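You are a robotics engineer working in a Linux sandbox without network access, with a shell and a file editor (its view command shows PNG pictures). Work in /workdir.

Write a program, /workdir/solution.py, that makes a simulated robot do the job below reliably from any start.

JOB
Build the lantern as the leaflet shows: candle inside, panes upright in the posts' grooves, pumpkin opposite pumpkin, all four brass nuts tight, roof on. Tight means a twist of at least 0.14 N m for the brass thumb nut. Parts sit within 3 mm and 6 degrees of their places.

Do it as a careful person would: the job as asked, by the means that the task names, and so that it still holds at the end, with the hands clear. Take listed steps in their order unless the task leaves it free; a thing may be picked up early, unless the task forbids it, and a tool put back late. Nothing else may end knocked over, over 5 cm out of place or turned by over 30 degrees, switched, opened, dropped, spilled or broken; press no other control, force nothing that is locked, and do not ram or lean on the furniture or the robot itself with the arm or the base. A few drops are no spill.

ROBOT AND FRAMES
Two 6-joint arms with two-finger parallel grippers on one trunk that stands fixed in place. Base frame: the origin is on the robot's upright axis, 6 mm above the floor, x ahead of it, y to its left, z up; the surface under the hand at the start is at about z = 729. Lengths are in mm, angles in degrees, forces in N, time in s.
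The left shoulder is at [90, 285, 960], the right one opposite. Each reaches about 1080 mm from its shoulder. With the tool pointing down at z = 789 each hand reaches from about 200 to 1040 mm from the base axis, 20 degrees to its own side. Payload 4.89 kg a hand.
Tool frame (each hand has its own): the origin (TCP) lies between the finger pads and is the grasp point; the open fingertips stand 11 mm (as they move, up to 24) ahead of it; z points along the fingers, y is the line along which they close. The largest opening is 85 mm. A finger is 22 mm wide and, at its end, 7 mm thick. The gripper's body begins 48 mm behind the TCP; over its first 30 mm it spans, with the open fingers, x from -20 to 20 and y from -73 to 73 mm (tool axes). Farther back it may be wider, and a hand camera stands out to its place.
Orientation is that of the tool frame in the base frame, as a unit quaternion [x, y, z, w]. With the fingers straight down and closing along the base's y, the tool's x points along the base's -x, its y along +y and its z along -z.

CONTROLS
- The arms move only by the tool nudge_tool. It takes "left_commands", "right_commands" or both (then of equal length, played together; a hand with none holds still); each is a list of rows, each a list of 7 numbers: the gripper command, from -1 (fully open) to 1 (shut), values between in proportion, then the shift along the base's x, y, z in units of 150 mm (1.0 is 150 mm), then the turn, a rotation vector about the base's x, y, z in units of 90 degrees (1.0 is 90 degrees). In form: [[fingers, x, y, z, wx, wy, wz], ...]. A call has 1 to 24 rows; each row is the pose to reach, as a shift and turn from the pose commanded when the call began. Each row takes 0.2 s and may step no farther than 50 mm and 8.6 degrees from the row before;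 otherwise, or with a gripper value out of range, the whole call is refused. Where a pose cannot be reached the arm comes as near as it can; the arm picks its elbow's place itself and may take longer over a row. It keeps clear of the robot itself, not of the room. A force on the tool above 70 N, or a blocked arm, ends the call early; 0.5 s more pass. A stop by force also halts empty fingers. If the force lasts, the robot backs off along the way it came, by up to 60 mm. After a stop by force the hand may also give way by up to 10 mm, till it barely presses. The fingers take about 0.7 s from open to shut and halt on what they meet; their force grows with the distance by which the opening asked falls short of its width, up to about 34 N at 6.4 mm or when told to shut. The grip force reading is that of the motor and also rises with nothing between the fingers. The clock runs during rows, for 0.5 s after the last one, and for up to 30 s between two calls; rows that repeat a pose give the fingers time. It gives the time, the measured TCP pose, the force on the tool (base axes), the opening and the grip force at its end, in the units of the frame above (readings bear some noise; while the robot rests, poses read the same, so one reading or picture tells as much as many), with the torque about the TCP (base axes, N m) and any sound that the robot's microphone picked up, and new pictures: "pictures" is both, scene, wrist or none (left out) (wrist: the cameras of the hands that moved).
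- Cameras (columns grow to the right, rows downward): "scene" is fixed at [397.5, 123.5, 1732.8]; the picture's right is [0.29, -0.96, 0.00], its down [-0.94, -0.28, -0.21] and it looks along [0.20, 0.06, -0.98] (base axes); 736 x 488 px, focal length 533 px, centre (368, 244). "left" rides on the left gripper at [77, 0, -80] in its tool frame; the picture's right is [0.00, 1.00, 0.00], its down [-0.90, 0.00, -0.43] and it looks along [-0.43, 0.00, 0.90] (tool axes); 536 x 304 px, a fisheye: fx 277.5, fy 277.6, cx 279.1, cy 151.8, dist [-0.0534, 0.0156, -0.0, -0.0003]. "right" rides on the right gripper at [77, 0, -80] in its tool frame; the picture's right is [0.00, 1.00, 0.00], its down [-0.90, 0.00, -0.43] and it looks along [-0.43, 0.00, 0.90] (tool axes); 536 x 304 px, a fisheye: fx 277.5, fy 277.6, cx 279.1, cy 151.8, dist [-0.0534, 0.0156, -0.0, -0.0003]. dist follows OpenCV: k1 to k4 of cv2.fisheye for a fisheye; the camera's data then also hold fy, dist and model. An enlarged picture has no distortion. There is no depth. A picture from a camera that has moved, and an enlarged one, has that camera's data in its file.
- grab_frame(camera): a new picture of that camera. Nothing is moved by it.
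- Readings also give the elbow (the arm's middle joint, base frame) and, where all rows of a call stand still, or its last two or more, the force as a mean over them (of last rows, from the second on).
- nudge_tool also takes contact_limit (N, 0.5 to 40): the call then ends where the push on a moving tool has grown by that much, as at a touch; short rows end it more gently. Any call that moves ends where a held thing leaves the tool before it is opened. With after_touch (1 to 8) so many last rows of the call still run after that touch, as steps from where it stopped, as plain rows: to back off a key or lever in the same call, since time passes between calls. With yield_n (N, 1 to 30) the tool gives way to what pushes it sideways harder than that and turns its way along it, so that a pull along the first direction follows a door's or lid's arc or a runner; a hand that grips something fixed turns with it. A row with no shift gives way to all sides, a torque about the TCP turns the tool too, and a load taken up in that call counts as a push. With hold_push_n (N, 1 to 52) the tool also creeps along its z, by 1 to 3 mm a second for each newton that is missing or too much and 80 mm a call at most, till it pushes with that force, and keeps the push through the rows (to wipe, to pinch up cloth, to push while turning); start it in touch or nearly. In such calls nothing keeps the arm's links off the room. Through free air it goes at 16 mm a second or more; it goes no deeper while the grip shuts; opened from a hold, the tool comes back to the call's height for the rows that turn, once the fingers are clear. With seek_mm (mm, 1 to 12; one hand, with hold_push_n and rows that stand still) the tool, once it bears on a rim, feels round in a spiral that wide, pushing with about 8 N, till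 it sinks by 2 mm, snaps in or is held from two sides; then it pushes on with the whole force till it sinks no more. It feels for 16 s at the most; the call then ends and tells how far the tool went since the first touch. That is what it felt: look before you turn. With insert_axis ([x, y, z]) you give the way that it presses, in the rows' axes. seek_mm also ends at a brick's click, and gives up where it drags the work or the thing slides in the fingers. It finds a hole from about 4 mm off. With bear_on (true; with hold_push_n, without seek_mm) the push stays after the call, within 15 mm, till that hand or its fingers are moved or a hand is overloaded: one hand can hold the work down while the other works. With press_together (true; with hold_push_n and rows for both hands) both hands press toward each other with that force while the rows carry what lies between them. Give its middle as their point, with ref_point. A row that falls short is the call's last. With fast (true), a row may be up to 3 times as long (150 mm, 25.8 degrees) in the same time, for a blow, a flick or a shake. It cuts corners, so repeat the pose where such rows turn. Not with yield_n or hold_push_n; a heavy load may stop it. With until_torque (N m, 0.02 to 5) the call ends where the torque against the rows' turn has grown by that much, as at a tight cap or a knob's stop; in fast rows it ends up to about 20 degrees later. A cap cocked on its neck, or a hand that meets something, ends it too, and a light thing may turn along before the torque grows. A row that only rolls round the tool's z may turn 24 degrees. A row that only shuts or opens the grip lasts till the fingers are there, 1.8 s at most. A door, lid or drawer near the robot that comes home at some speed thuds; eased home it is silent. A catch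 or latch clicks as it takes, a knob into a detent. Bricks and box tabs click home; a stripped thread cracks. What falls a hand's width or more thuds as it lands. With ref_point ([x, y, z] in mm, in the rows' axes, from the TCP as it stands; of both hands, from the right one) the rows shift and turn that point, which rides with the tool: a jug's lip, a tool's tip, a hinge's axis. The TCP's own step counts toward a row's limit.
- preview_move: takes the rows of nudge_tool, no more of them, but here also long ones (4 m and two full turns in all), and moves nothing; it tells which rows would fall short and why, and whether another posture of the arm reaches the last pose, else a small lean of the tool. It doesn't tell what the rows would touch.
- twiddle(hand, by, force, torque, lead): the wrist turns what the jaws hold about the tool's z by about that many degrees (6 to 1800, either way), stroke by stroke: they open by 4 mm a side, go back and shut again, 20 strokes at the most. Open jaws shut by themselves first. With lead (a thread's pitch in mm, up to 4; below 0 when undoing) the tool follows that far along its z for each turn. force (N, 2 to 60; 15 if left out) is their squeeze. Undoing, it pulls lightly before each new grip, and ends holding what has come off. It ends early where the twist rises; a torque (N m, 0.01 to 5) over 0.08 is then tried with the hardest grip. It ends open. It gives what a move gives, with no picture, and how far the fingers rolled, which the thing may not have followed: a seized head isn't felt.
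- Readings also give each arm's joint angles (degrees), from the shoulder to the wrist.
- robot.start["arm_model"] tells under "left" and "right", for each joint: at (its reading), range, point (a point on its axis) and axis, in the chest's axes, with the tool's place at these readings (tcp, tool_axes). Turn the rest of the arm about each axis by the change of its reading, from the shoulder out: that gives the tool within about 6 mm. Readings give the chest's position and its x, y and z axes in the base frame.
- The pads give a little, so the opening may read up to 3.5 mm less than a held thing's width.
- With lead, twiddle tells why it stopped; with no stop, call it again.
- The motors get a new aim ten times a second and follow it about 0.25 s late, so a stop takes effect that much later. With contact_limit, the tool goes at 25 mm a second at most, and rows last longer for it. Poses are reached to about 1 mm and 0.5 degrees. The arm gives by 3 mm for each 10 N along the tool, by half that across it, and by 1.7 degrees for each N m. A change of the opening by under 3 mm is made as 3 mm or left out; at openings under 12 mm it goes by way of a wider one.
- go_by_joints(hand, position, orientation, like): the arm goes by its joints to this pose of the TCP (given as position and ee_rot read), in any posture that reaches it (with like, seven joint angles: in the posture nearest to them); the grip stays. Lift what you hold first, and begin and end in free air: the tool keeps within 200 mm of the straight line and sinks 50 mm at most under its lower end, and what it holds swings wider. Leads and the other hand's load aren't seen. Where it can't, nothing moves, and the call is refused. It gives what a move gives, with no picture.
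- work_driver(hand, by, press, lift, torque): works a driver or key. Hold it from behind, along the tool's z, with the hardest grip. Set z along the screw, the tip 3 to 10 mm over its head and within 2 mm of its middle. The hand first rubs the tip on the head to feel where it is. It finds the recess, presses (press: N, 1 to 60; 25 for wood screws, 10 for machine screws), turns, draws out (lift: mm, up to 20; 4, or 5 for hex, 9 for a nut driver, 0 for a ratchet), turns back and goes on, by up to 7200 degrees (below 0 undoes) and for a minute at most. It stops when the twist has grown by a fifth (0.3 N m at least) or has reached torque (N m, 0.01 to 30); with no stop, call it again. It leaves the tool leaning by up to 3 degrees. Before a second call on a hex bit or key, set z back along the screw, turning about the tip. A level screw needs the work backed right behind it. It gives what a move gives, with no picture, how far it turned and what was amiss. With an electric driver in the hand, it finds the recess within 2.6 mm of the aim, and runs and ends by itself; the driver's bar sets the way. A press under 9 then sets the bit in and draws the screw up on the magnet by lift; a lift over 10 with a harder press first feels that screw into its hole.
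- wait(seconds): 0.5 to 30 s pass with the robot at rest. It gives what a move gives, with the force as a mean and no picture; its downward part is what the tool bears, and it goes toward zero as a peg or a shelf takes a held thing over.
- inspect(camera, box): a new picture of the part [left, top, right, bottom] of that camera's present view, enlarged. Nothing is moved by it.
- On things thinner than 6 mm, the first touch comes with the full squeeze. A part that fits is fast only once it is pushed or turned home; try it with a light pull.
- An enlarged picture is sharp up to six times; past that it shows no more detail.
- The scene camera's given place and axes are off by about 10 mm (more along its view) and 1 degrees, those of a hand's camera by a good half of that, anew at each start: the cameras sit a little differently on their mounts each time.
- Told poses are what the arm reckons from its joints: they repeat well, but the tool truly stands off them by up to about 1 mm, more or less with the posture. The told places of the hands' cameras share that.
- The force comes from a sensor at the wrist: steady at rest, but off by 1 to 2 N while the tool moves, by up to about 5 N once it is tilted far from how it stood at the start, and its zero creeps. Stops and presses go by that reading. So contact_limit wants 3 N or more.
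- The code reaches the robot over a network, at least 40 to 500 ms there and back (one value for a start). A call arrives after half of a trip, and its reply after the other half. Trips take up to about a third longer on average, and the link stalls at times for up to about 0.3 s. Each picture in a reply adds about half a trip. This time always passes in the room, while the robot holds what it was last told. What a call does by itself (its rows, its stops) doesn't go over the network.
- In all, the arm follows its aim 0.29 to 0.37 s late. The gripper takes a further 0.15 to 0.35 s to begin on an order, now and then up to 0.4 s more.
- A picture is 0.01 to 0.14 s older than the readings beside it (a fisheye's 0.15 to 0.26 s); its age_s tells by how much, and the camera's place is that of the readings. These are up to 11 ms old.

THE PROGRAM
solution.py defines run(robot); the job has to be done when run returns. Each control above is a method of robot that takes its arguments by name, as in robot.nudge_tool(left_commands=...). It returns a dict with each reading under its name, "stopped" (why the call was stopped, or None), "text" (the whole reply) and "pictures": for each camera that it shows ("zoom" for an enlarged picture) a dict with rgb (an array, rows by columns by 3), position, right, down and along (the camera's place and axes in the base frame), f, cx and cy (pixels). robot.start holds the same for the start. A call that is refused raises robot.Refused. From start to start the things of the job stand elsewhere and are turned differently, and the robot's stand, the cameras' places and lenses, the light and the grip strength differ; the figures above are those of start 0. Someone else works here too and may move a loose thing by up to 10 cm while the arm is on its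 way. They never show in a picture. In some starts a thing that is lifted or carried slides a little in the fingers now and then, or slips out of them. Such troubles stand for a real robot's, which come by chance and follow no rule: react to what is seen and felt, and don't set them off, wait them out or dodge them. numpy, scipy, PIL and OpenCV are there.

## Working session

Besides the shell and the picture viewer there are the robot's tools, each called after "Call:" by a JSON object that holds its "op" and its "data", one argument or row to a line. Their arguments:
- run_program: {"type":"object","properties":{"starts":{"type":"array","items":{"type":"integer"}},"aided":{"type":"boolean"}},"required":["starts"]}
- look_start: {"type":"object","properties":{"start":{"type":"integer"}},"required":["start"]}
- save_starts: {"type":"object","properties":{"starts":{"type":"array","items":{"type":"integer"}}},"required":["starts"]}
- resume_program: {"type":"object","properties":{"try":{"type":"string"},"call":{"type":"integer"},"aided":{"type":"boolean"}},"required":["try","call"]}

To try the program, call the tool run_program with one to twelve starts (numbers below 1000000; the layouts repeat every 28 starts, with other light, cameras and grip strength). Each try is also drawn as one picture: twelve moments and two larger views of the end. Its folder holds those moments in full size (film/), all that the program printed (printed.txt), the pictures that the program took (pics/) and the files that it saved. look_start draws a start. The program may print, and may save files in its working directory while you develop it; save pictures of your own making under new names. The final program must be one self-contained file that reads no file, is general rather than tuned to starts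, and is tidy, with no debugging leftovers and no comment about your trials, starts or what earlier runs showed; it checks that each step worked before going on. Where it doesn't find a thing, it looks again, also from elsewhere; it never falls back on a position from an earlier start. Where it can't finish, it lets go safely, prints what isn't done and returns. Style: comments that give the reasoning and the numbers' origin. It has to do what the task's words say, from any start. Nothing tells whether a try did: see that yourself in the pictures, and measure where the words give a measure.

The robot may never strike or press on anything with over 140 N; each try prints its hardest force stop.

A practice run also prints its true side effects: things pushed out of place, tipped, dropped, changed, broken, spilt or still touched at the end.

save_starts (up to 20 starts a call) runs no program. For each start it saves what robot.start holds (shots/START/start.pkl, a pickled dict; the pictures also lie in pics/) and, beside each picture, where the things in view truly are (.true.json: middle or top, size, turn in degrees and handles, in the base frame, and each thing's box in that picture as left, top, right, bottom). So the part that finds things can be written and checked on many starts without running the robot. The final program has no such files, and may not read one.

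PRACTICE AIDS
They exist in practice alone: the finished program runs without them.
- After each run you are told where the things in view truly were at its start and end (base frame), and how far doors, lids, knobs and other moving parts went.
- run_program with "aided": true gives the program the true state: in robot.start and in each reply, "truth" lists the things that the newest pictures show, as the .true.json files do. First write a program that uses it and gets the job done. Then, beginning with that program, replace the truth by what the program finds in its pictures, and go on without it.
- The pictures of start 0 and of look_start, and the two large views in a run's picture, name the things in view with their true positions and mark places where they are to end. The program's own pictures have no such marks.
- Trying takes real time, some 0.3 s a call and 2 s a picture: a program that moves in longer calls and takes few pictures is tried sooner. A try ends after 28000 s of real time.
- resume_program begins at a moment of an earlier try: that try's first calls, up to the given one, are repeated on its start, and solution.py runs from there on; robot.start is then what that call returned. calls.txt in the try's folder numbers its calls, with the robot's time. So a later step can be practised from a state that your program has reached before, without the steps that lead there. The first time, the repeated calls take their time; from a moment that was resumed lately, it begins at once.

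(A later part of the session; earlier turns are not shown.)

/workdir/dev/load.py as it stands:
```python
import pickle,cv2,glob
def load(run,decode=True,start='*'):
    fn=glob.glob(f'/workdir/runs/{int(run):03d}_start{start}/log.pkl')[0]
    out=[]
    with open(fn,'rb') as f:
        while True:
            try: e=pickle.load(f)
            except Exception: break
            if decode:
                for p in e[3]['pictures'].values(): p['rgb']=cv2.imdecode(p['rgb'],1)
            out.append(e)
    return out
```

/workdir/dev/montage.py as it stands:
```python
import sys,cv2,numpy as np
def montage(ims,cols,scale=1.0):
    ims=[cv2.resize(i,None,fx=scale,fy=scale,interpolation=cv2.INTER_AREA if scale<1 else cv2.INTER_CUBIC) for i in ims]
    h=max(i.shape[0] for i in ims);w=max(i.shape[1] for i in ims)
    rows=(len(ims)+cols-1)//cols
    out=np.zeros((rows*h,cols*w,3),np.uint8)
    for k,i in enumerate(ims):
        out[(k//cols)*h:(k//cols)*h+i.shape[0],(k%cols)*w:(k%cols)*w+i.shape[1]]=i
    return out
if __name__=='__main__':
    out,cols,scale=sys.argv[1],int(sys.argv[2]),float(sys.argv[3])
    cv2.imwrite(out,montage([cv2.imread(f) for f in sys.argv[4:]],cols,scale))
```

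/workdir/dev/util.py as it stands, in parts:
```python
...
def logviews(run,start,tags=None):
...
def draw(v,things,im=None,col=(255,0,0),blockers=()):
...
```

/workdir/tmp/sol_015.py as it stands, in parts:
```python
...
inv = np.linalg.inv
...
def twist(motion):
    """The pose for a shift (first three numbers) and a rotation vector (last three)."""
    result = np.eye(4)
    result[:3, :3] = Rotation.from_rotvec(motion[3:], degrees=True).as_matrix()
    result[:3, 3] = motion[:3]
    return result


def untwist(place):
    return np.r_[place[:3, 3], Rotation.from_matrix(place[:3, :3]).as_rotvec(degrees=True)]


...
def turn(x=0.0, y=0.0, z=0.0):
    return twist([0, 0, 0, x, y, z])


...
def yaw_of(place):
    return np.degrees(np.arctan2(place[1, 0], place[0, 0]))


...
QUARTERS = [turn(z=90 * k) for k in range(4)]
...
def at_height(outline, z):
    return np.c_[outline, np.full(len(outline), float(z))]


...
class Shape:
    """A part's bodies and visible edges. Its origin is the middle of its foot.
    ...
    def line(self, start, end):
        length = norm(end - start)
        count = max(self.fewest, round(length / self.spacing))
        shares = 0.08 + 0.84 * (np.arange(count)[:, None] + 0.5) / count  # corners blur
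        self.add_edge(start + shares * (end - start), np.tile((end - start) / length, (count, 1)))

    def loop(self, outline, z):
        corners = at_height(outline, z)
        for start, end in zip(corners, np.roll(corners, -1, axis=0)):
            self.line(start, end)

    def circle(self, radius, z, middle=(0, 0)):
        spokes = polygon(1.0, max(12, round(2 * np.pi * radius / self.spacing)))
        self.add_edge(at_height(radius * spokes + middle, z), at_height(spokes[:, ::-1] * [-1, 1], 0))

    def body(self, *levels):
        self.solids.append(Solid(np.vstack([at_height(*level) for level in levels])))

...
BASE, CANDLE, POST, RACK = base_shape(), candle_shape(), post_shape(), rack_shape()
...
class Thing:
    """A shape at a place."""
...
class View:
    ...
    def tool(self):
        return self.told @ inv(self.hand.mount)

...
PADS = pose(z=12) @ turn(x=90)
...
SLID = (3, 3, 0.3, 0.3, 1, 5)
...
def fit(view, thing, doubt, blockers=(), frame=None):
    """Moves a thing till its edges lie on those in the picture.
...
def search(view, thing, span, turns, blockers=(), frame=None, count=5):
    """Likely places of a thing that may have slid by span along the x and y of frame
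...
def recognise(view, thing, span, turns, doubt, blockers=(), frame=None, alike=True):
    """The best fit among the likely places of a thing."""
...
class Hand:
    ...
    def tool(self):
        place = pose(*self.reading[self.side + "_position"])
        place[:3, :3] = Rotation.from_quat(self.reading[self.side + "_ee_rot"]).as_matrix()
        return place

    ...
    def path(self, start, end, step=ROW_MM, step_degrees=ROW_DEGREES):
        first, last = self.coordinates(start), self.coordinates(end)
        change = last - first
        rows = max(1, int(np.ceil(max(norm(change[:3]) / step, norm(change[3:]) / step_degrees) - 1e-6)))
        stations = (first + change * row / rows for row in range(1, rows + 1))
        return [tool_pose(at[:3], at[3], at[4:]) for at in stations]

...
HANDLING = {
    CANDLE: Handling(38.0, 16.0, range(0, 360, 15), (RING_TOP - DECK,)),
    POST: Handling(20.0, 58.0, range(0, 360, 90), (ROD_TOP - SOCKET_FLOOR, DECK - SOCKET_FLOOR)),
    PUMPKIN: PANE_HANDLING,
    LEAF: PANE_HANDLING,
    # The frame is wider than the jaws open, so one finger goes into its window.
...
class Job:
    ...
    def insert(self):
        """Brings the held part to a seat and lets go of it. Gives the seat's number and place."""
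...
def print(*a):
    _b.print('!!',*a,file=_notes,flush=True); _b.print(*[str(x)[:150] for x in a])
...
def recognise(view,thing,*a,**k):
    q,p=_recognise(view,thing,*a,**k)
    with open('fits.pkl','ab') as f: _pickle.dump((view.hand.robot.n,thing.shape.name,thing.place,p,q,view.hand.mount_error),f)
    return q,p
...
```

```bash
cd /workdir
cat > tmp/c.py <<'E'
import sys,time,re; sys.path.insert(0,'dev')
from util import *
def mk(w=10,H=89.5,g=2.7,d=5,r=3.2,z0=0):
    shape = Shape("post", "pine", 360, 1.6)
    o=np.array([[w,-w],[w,-g],[d,-g],[d,g],[w,g],[w,w],[g,w],[g,d],[-g,d],[-g,w],[-w,w],[-w,-w]])
    for z in (z0,H): shape.loop(o,z); shape.circle(r,z)
    shape.spacing=8
    for a,b in zip(at_height(o,z0),at_height(o,H)): shape.line(a,b)
    shape.body((o,z0),(o,H)); shape.lookalikes=QUARTERS[1:]
    return shape
C=[]
for run,s,err in((15,0,[-1.16,1.68,-11.89,.48,-.38,.13]),(15,13,[-.03,-1.38,-.61,.24,.03,.17]),(14,12,[3.97,-2.14,-0.46,0.03,-0.45,-0.99])):
    V={v.n:v for v in logviews(run,s)}; post=False
    for l in open(f'runs/{run:03d}_start{s}/notes.txt'):
        if '?' in l: post='post?' in l
        if post and 'gripped' in l: g=np.array(re.search(r'\[(.*)\]',l)[1].split(),float)*[1,0,1,0,1,0]*(run==15); first=True
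        if post and ' load' in l and first:
            v=V[int(l.split()[0])]; v.hand.mount_error=twist(err); first=False
            pads=v.tool@PADS; p=v.tool@twist(g)@inv(HANDLING[POST].grasps[0])
            q,p2=recognise(v,Thing(POST,p),3,[0],(1.5,3,.3,.3,1,.02),frame=pads)
            k=round(yaw_of(inv(p)@p2)/90); C.append((v,p@turn(z=90*k),p2,k))
if __name__=='__main__':
  print([c[3] for c in C])
  for kw in({},dict(H=90),dict(w=9.9),dict(w=9.8),dict(w=9.9,H=90),dict(w=9.85,H=89.7,z0=.2)):
    sh=mk(**kw); R=[]
    for v,p,p2,k in C:
        pads=v.tool@PADS
        q,f=fit(v,Thing(sh,p2),SLID,frame=pads); q2,f2=fit(v,Thing(sh,p2),(1.5,3,.3,.3,1,.02),frame=pads)
        R.append(np.r_[q,(inv(v.tool)@(f-p))[[0,2],3],untwist(inv(pads)@f@inv(p)@pads)[5],q2,(inv(v.tool)@(f2-p))[[0,2],3]])
    print(kw); R=np.array(R)
    for i,nm in enumerate('q footx z rot q2 x2 z2'.split()): print('  ',nm.ljust(5),R[:,i],f'{R[:,i].mean():.2f}')
  ims=[]
  for v,p,p2,k in (C[0],C[3],C[6]):
    im=draw(v,[Thing(POST,p2)]); ims.append(cv2.resize(im[:,130:410],None,fx=2.2,fy=2.2,interpolation=cv2.INTER_CUBIC))
  cv2.imwrite('tmp/m1.png',np.hstack(ims))
E
python3 tmp/c.py
```

```text
[-1, -1, 0, 2, -1, -1, 1, 1, 0, -1, -1, 1]
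{}
   q     [0.75 0.8  0.84 0.77 0.69 0.84 0.79 0.86 0.81 0.83 0.82 0.91] 0.81
   footx [ 0.    0.38 -0.49 -0.17 -0.32 -0.55 -0.17  0.01 -0.68  1.13 -0.8   0.88] -0.06
   z     [ 0.53 -0.24  0.6   0.93  0.82  1.2   3.38  0.74  0.55 -0.57  1.13 -0.78] 0.69
   rot   [-0.61  0.03 -0.61 -0.76 -0.6  -0.81 -0.82 -0.62 -0.24 -0.26 -0.4  -0.18] -0.49
   q2    [0.64 0.8  0.89 0.57 0.6  0.76 0.65 0.86 0.79 0.78 0.73 0.89] 0.75
   x2    [ 0.48  0.36 -0.11 -0.51  0.26 -0.06  0.25  0.29 -0.57  1.15 -0.66  0.88] 0.15
   z2    [-0.89 -0.17 -0.48  0.07 -0.74 -0.17  2.08 -0.15  0.2  -0.94  0.55 -1.01] -0.14
{'H': 90}
   q     [0.74 0.7  0.82 0.77 0.68 0.84 0.79 0.86 0.8  0.77 0.81 0.82] 0.78
   footx [-0.26 -0.37 -0.69 -0.4  -0.58 -0.8  -0.42 -0.24 -0.91  0.47 -1.05  0.48] -0.40
   z     [1.16 1.79 1.06 1.49 1.42 1.77 3.97 1.31 1.06 1.18 1.72 0.24] 1.52
   rot   [-0.52 -0.6  -0.43 -0.64 -0.5  -0.7  -0.72 -0.51 -0.11 -0.95 -0.3  -0.37] -0.53
   q2    [0.66 0.79 0.89 0.59 0.63 0.74 0.67 0.86 0.79 0.82 0.76 0.91] 0.76
   x2    [ 0.19  0.07 -0.4  -0.08  0.02 -0.35 -0.04  0.01 -0.85  0.92 -0.94  0.64] -0.07
   z2    [-0.13  0.64  0.3   0.14 -0.11  0.58  2.8   0.58  0.91 -0.24  1.28 -0.3 ] 0.54
{'w': 9.9}
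   q     [0.69 0.78 0.8  0.76 0.69 0.81 0.79 0.84 0.79 0.8  0.8  0.89] 0.79
   footx [ 0.77  0.73 -0.2   0.23 -0.01 -0.26  0.16  0.35 -0.35  1.45 -0.55  1.17] 0.29
   z     [-1.2  -0.84  0.11  0.19  0.31  0.72  2.82  0.14 -0.01 -1.1   0.75 -1.25] 0.05
   rot   [-0.14  0.18 -0.49 -0.55 -0.44 -0.65 -0.65 -0.4  -0.06 -0.09 -0.28 -0.04] -0.30
   q2    [0.7  0.8  0.83 0.65 0.62 0.7  0.69 0.84 0.8  0.8  0.75 0.89] 0.75
   x2    [ 0.89  0.6   0.11 -0.27  0.45  0.17  0.48  0.54 -0.32  1.48 -0.43  1.17] 0.41
   z2    [-1.56 -0.41 -0.72 -0.06 -0.91 -0.41  1.78 -0.45 -0.09 -1.24  0.29 -1.29] -0.42
{'w': 9.8}
   q     [0.67 0.66 0.75 0.74 0.7  0.75 0.77 0.83 0.77 0.73 0.81 0.78] 0.75
   footx [ 1.12  0.66  0.1   0.63  0.23  0.1   0.47  0.79 -0.06  1.25 -0.27  1.52] 0.55
   z     [-1.82 -0.35 -0.4  -0.56 -0.08  0.09  2.29 -0.73 -0.47 -0.25  0.3  -1.83] -0.32
   rot   [ 0.04 -0.17 -0.36 -0.34 -0.32 -0.44 -0.49  0.    0.09 -0.77 -0.14  0.15] -0.23
   q2    [0.67 0.73 0.76 0.69 0.67 0.71 0.69 0.83 0.77 0.73 0.8  0.79] 0.74
   x2    [ 1.08  0.86  0.32  0.57  0.53  0.35  0.72  0.8  -0.11  1.72 -0.22  1.48] 0.67
   z2    [-1.72 -0.7  -1.04 -0.94 -0.88 -0.63  1.41 -0.73 -0.29 -1.45  0.08 -1.6 ] -0.71
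{'w': 9.9, 'H': 90}
   q     [0.68 0.68 0.76 0.75 0.68 0.81 0.78 0.83 0.78 0.74 0.8  0.89] 0.77
   footx [ 0.55 -0.1  -0.49  0.01 -0.23 -0.52 -0.09  0.1  -0.59  0.77 -0.82  0.93] -0.04
   z     [-0.68  1.37  0.82  0.74  0.82  1.32  3.4   0.72  0.55  0.68  1.38 -0.67] 0.87
   rot   [-0.02 -0.5  -0.42 -0.43 -0.31 -0.55 -0.55 -0.29  0.06 -0.78 -0.19  0.06] -0.33
   q2    [0.68 0.77 0.8  0.68 0.65 0.71 0.68 0.84 0.78 0.81 0.77 0.9 ] 0.76
   x2    [ 0.57  0.35 -0.2  -0.11  0.09 -0.15  0.18  0.27 -0.63  1.2  -0.73  0.93] 0.15
   z2    [-0.73  0.34  0.06  0.29 -0.05  0.37  2.5   0.28  0.67 -0.49  1.04 -0.58] 0.31
{'w': 9.85, 'H': 89.7, 'z0': 0.2}
   q     [0.68 0.67 0.77 0.75 0.69 0.76 0.78 0.84 0.78 0.73 0.81 0.84] 0.76
   footx [ 0.95  0.47 -0.05  0.44  0.13 -0.07  0.32  0.57 -0.18  1.1  -0.41  1.35] 0.39
   z     [-1.34  0.23  0.07  0.02  0.27  0.57  2.75 -0.1  -0.08  0.22  0.73 -1.35] 0.17
   rot   [-0.04 -0.29 -0.43 -0.45 -0.36 -0.53 -0.57 -0.19  0.03 -0.87 -0.21  0.05] -0.32
   q2    [0.68 0.77 0.8  0.67 0.67 0.73 0.68 0.84 0.78 0.76 0.77 0.84] 0.75
   x2    [ 0.99  0.76  0.22  0.14  0.48  0.26  0.59  0.68 -0.22  1.62 -0.32  1.34] 0.54
   z2    [-1.45 -0.38 -0.65 -0.29 -0.69 -0.32  1.78 -0.4  -0.   -1.17  0.38 -1.26] -0.37
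```

View /workdir/tmp/m1.png

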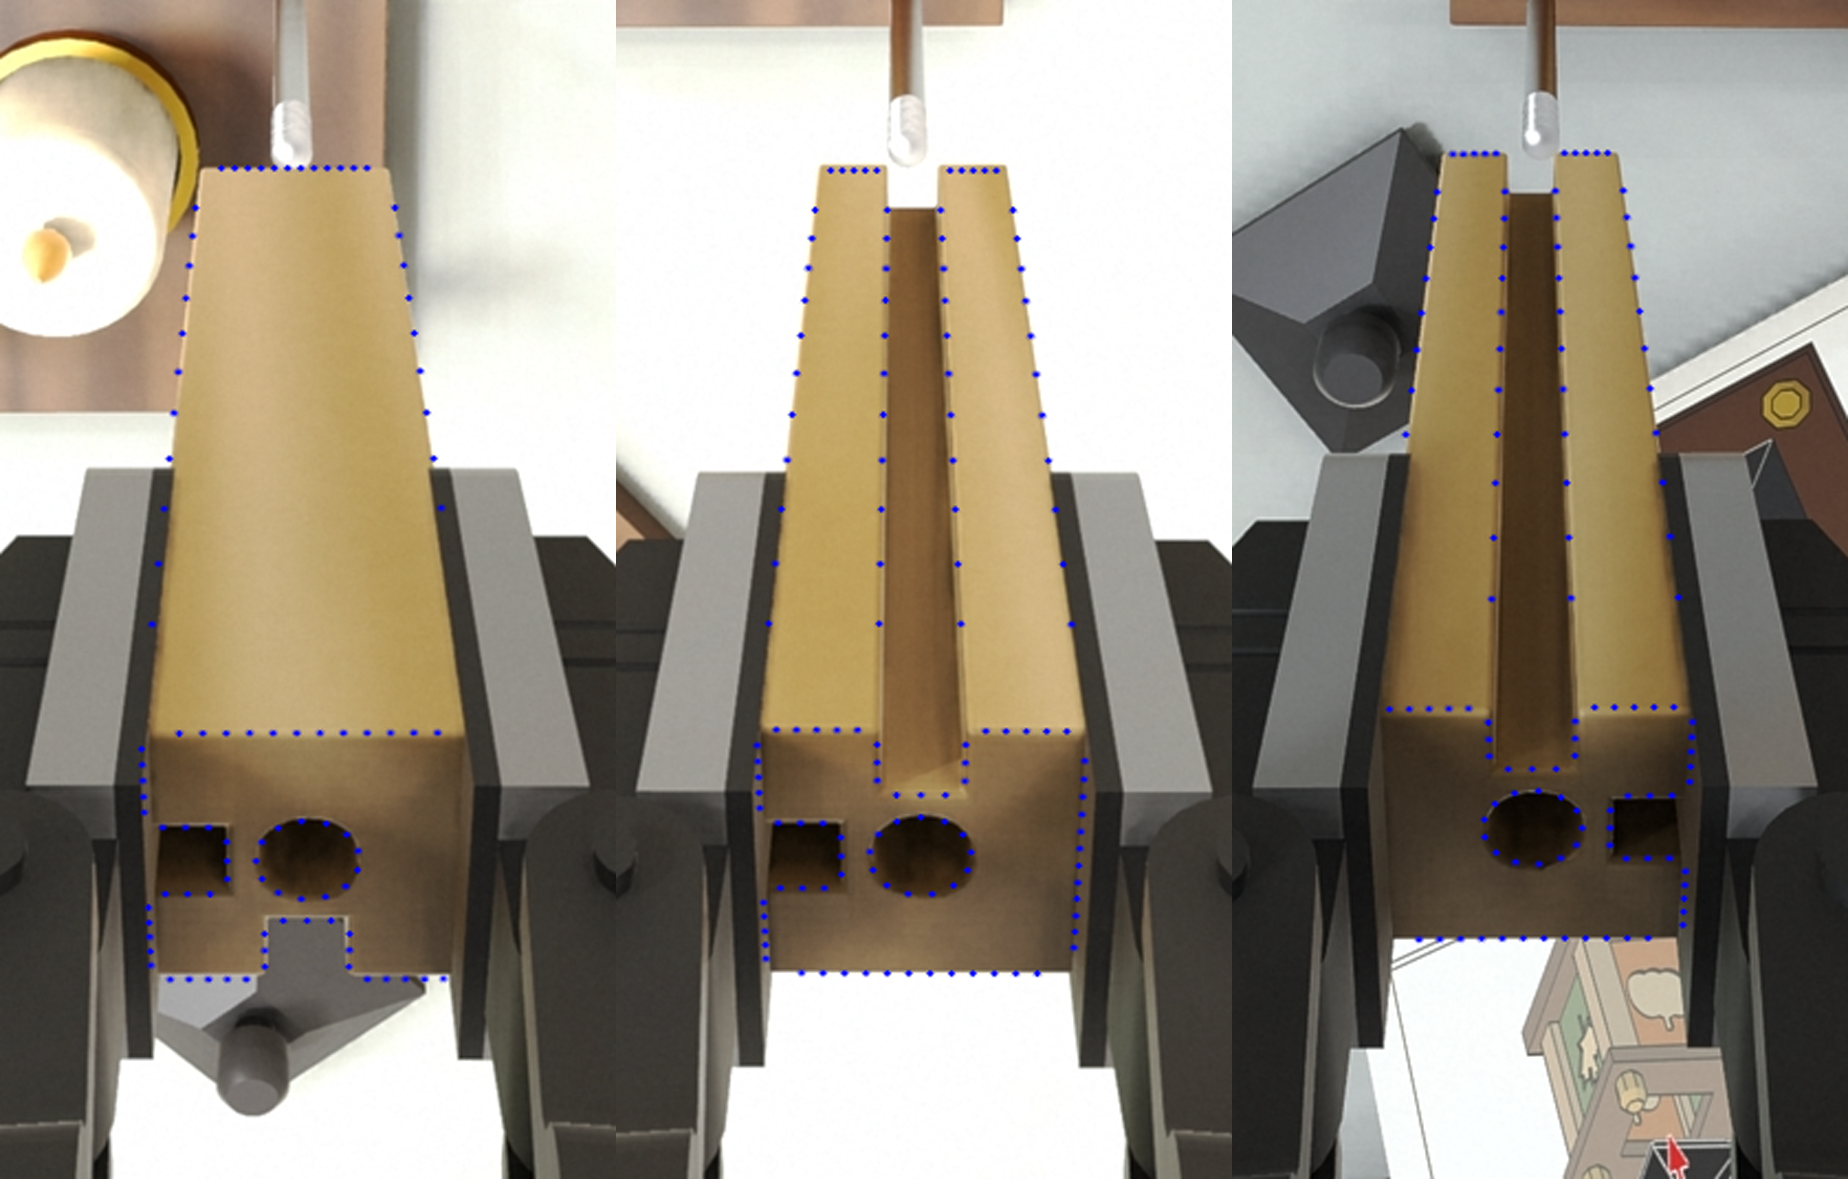

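```bash
cd /workdir && cat > tmp/d.py <<'E'
import sys; sys.path.insert(0,'tmp')
from c import *
def mk(bt=0,bl=0,bf=0,H=89.5,z0=0,r=3.2,sf=1.6,st=1.6,sc=1.6,sl=8):
    shape = Shape("post", "pine", 360, 1.6)
    def o(b):
        w,g,d=10-b,2.7+b,5-b
        return np.array([[w,-w],[w,-g],[d,-g],[d,g],[w,g],[w,w],[g,w],[g,d],[-g,d],[-g,w],[-w,w],[-w,-w]])
    shape.spacing=sf; shape.loop(o(bf),z0); shape.spacing=st; shape.loop(o(bt),H); shape.spacing=sc; shape.circle(r,H)
    shape.spacing=sl
    for a,b in zip(at_height(o(bl),z0),at_height(o(bl),H)): shape.line(a,b)
    shape.body((o(max(bt,bl,bf)),z0),(o(max(bt,bl,bf)),H))
    return shape
for kw in(dict(sf=.5),dict(bt=.15,bf=.15,H=89.85),dict(bt=.15,bf=.15,H=89.85,sf=.5),dict(bt=.3,bl=.1,bf=0,z0=.3,H=90,sf=.5),dict(bt=.2,bl=.1,bf=.1,H=90,sf=.5,sc=.8),dict(bt=.15,bl=.15,bf=.15,H=90,sf=.5,sc=.8)):
    sh=mk(**kw); R=[]
    for v,p,p2,k in C:
        pads=v.tool@PADS
        q,f=fit(v,Thing(sh,p2),SLID,frame=pads); q2,f2=fit(v,Thing(sh,p2),(1.5,3,.3,.3,1,.02),frame=pads)
        R.append(np.r_[q,(inv(v.tool)@(f-p))[[0,2],3],untwist(inv(pads)@f@inv(p)@pads)[5],q2,(inv(v.tool)@(f2-p))[[0,2],3]])
    print(kw); R=np.array(R)
    for i,nm in enumerate('q footx z rot q2 x2 z2'.split()): print('  ',nm.ljust(5),R[:,i],f'{R[:,i].mean():.2f}')
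E
python3 tmp/d.py; grep -A12 "post?" runs/015_start13/notes.txt | grep "load\|lowered\|lantern" | cut -c1-120 | head -40
```

```text
{'sf': 0.5}
   q     [0.81 0.85 0.87 0.8  0.76 0.88 0.83 0.88 0.84 0.87 0.86 0.92] 0.85
   footx [-0.    0.36 -0.5  -0.17 -0.34 -0.56 -0.18  0.   -0.69  1.14 -0.81  0.88] -0.07
   z     [ 0.52 -0.18  0.6   0.93  0.84  1.21  3.37  0.74  0.56 -0.58  1.14 -0.79] 0.70
   rot   [-0.6   0.01 -0.6  -0.76 -0.6  -0.81 -0.81 -0.61 -0.25 -0.27 -0.4  -0.18] -0.49
   q2    [0.72 0.84 0.92 0.62 0.72 0.81 0.71 0.88 0.83 0.82 0.78 0.9 ] 0.80
   x2    [ 0.54  0.36 -0.11  0.5   0.34 -0.03  0.3   0.33 -0.55  1.32 -0.57  0.98] 0.28
   z2    [-0.94 -0.16 -0.48 -0.91 -0.9  -0.21  2.04 -0.19  0.19 -1.09  0.48 -1.11] -0.27
{'bt': 0.15, 'bf': 0.15, 'H': 89.85}
   q     [0.73 0.71 0.81 0.75 0.8  0.73 0.79 0.87 0.78 0.8  0.83 0.78] 0.78
   footx [ 0.38  0.13 -0.53  0.16 -0.08 -0.31  0.08  0.24 -0.44  0.85 -0.58  0.72] 0.05
   z     [-0.14  0.9   1.03  0.41  0.55  0.9   3.06  0.47  0.27  0.57  0.9   0.1 ] 0.75
   rot   [-0.25 -0.49 -0.6  -0.44 -0.32 -0.52 -0.52 -0.34  0.04 -0.84 -0.14 -0.67] -0.42
   q2    [0.66 0.6  0.72 0.68 0.75 0.68 0.69 0.81 0.78 0.7  0.82 0.81] 0.72
   x2    [ 0.63  0.46 -0.06 -0.45  0.1  -0.03 -0.01  0.28 -0.48  1.39 -0.53  1.09] 0.20
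   z2    [-0.86 -0.11 -0.32  0.36 -0.12  0.05  2.44  0.04  0.37 -0.84  0.67 -0.86] 0.07
{'bt': 0.15, 'bf': 0.15, 'H': 89.85, 'sf': 0.5}
   q     [0.73 0.77 0.84 0.77 0.84 0.78 0.82 0.88 0.83 0.84 0.87 0.81] 0.82
   footx [ 0.47  0.12 -0.53  0.17 -0.07 -0.32  0.08  0.24 -0.44  0.85 -0.58  0.71] 0.06
   z     [-0.34  0.9   1.04  0.41  0.51  0.95  3.06  0.46  0.26  0.57  0.9   0.07] 0.73
   rot   [-0.2  -0.49 -0.6  -0.44 -0.3  -0.53 -0.52 -0.34  0.04 -0.84 -0.14 -0.65] -0.42
   q2    [0.73 0.71 0.77 0.68 0.8  0.75 0.72 0.83 0.82 0.76 0.86 0.83] 0.77
   x2    [ 0.68  0.48 -0.01  0.56  0.18  0.03  0.41  0.43 -0.48  1.38 -0.48  1.05] 0.35
   z2    [-0.91 -0.12 -0.38 -0.7  -0.2  -0.    2.08 -0.08  0.37 -0.83  0.63 -0.83] -0.08
{'bt': 0.3, 'bl': 0.1, 'bf': 0, 'z0': 0.3, 'H': 90, 'sf': 0.5}
   q     [0.79 0.71 0.82 0.76 0.79 0.79 0.74 0.8  0.82 0.81 0.83 0.77] 0.79
   footx [ 0.71  0.41 -0.11  0.45 -0.04 -0.09  0.2   0.41 -0.26  1.09 -0.41  0.84] 0.27
   z     [-1.06  0.05 -0.16 -0.41  0.32  0.28  2.65 -0.04 -0.24 -0.12  0.41 -0.33] 0.11
   rot   [ 0.19 -0.08 -0.09 -0.01 -0.06 -0.14 -0.2   0.    0.38 -0.42  0.21 -0.34] -0.05
   q2    [0.76 0.71 0.81 0.76 0.79 0.78 0.7  0.81 0.76 0.74 0.8  0.72] 0.76
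   x2    [ 0.48  0.48 -0.04  0.45  0.01  0.01  0.33  0.41 -0.55  1.38 -0.53  1.03] 0.29
   z2    [-0.45 -0.15 -0.37 -0.42  0.19  0.    2.27 -0.03  0.55 -0.91  0.77 -0.9 ] 0.05
{'bt': 0.2, 'bl': 0.1, 'bf': 0.1, 'H': 90, 'sf': 0.5, 'sc': 0.8}
   q     [0.79 0.73 0.81 0.75 0.8  0.77 0.77 0.83 0.81 0.79 0.83 0.77] 0.79
   footx [ 0.44  0.14 -0.53  0.23 -0.13 -0.32  0.06  0.23 -0.46  0.83 -0.63  1.09] 0.08
   z     [-0.43  0.7   0.89  0.13  0.51  0.79  2.96  0.35  0.19  0.47  0.88 -1.11] 0.53
   rot   [-0.02 -0.27 -0.41 -0.21 -0.16 -0.33 -0.33 -0.14  0.21 -0.65  0.02  0.28] -0.17
   q2    [0.78 0.71 0.77 0.73 0.79 0.77 0.74 0.82 0.8  0.74 0.83 0.74] 0.77
   x2    [ 0.46  0.35 -0.15  0.36  0.01 -0.1   0.29  0.32 -0.65  1.24 -0.64  0.93] 0.20
   z2    [-0.49  0.13 -0.12 -0.32  0.12  0.22  2.3   0.1   0.7  -0.59  0.92 -0.62] 0.20
{'bt': 0.15, 'bl': 0.15, 'bf': 0.15, 'H': 90, 'sf': 0.5, 'sc': 0.8}
   q     [0.71 0.78 0.77 0.73 0.78 0.79 0.76 0.81 0.79 0.79 0.82 0.8 ] 0.78
   footx [ 0.57  0.69 -0.19  0.2  -0.11 -0.28  0.03  0.22 -0.44  0.8  -0.65  1.08] 0.16
   z     [-0.6  -0.65  0.11  0.34  0.6   0.84  3.16  0.52  0.28  0.68  1.08 -0.95] 0.45
   rot   [-0.03  0.38 -0.11 -0.33 -0.24 -0.37 -0.45 -0.24  0.16 -0.78 -0.11  0.17] -0.16
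   q2    [0.71 0.72 0.77 0.69 0.76 0.77 0.68 0.79 0.79 0.77 0.82 0.79] 0.76
   x2    [ 0.59  0.35 -0.1   0.49  0.1  -0.05  0.39  0.36 -0.58  1.31 -0.57  0.98] 0.27
   z2    [-0.67  0.28 -0.13 -0.48  0.01  0.23  2.19  0.13  0.64 -0.64  0.86 -0.64] 0.15
120   load [0.32 -0.05 -0.84 0.10 0.00 0.30] 0.71 [-1.33 1.68 -0.59] 0.72 [-1.35 1.70 -0.60] 20.00
121   lantern 0.79 [0.18 -0.01 -0.12]
124   lowered [0.00 0.00] [0.12 -0.64] 3.42 [-0.03 -0.21 0.19]
126   lowered [-0.20 -0.40] [-0.18 -0.64] 0.62 [-0.03 -0.21 0.05]
130   lantern 0.75 [-0.02 -0.10 0.21]
142   load [-0.14 -0.14 -0.07 -0.19 0.01 0.44] 0.84 [-1.39 1.30 -0.81] 0.84 [-1.39 1.29 -0.81] 20.00
143   lantern 0.70 [-0.26 0.30 -0.07]
148   lowered [0.00 0.00] [0.28 -0.52] -1.06 [-0.24 -0.15 0.15]
152   lantern 0.69 [-0.70 0.09 0.60]
164   load [0.91 -0.23 0.88 0.12 -0.00 -1.31] 0.77 [-2.06 2.48 -0.80] 0.79 [-2.12 2.53 -0.83] 20.00
165   lantern 0.65 [0.93 0.02 -0.47]
170   lowered [0.00 0.00] [-0.04 -0.23] 2.21 [0.13 -0.02 0.17]
172   lowered [0.10 -0.60] [0.16 -0.33] 2.51 [0.13 -0.02 0.17]
174   lowered [-0.60 0.10] [-0.64 -0.33] 2.31 [0.13 -0.02 0.17]
176   lowered [0.10 0.50] [-0.34 0.37] 2.51 [0.13 -0.02 0.17]
178   lowered [0.70 0.20] [0.56 0.07] 2.21 [0.13 -0.02 0.17]
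180   lowered [0.00 -1.10] [-0.14 -0.73] 2.11 [0.13 -0.02 0.17]
215   load [0.21 -0.41 -0.07 -0.28 0.00 0.13] 0.86 [-0.96 0.82 -0.62] 0.86 [-0.99 0.85 -0.63] 20.00
216   lantern 0.70 [-0.07 0.53 -0.10]
221   lowered [0.00 0.00] [0.48 -0.35] 0.03 [0.01 0.03 -0.08]
225   lantern 0.73 [0.01 -0.58 -0.01]
```

```bash
cd /workdir && ls && wc -l src/*.py dev/*.py && cat dev/build.sh
```

```text
__pycache__
dev
pics
runs
shots
solution.py
src
start0
tmp
    23 src/00_head.py
   349 src/10_geometry.py
   167 src/20_view.py
   171 src/25_fit.py
   174 src/30_arm.py
    68 src/35_kit.py
   527 src/40_job.py
    21 dev/digest.py
    42 dev/hooks.py
    29 dev/joints.py
  1479 dev/lib.py
    12 dev/load.py
    61 dev/measure.py
    38 dev/mini.py
    12 dev/montage.py
    63 dev/proto.py
    19 dev/rec.py
    18 dev/show.py
     8 dev/sub.py
    40 dev/util.py
  3321 total
#!/bin/bash
# usage: build.sh [extra files]  -> solution.py ; lib.py is the plain library
cd /workdir; cat src/*.py > dev/lib.py; cat src/*.py "$@" > solution.py; python3 -m py_compile solution.py
```

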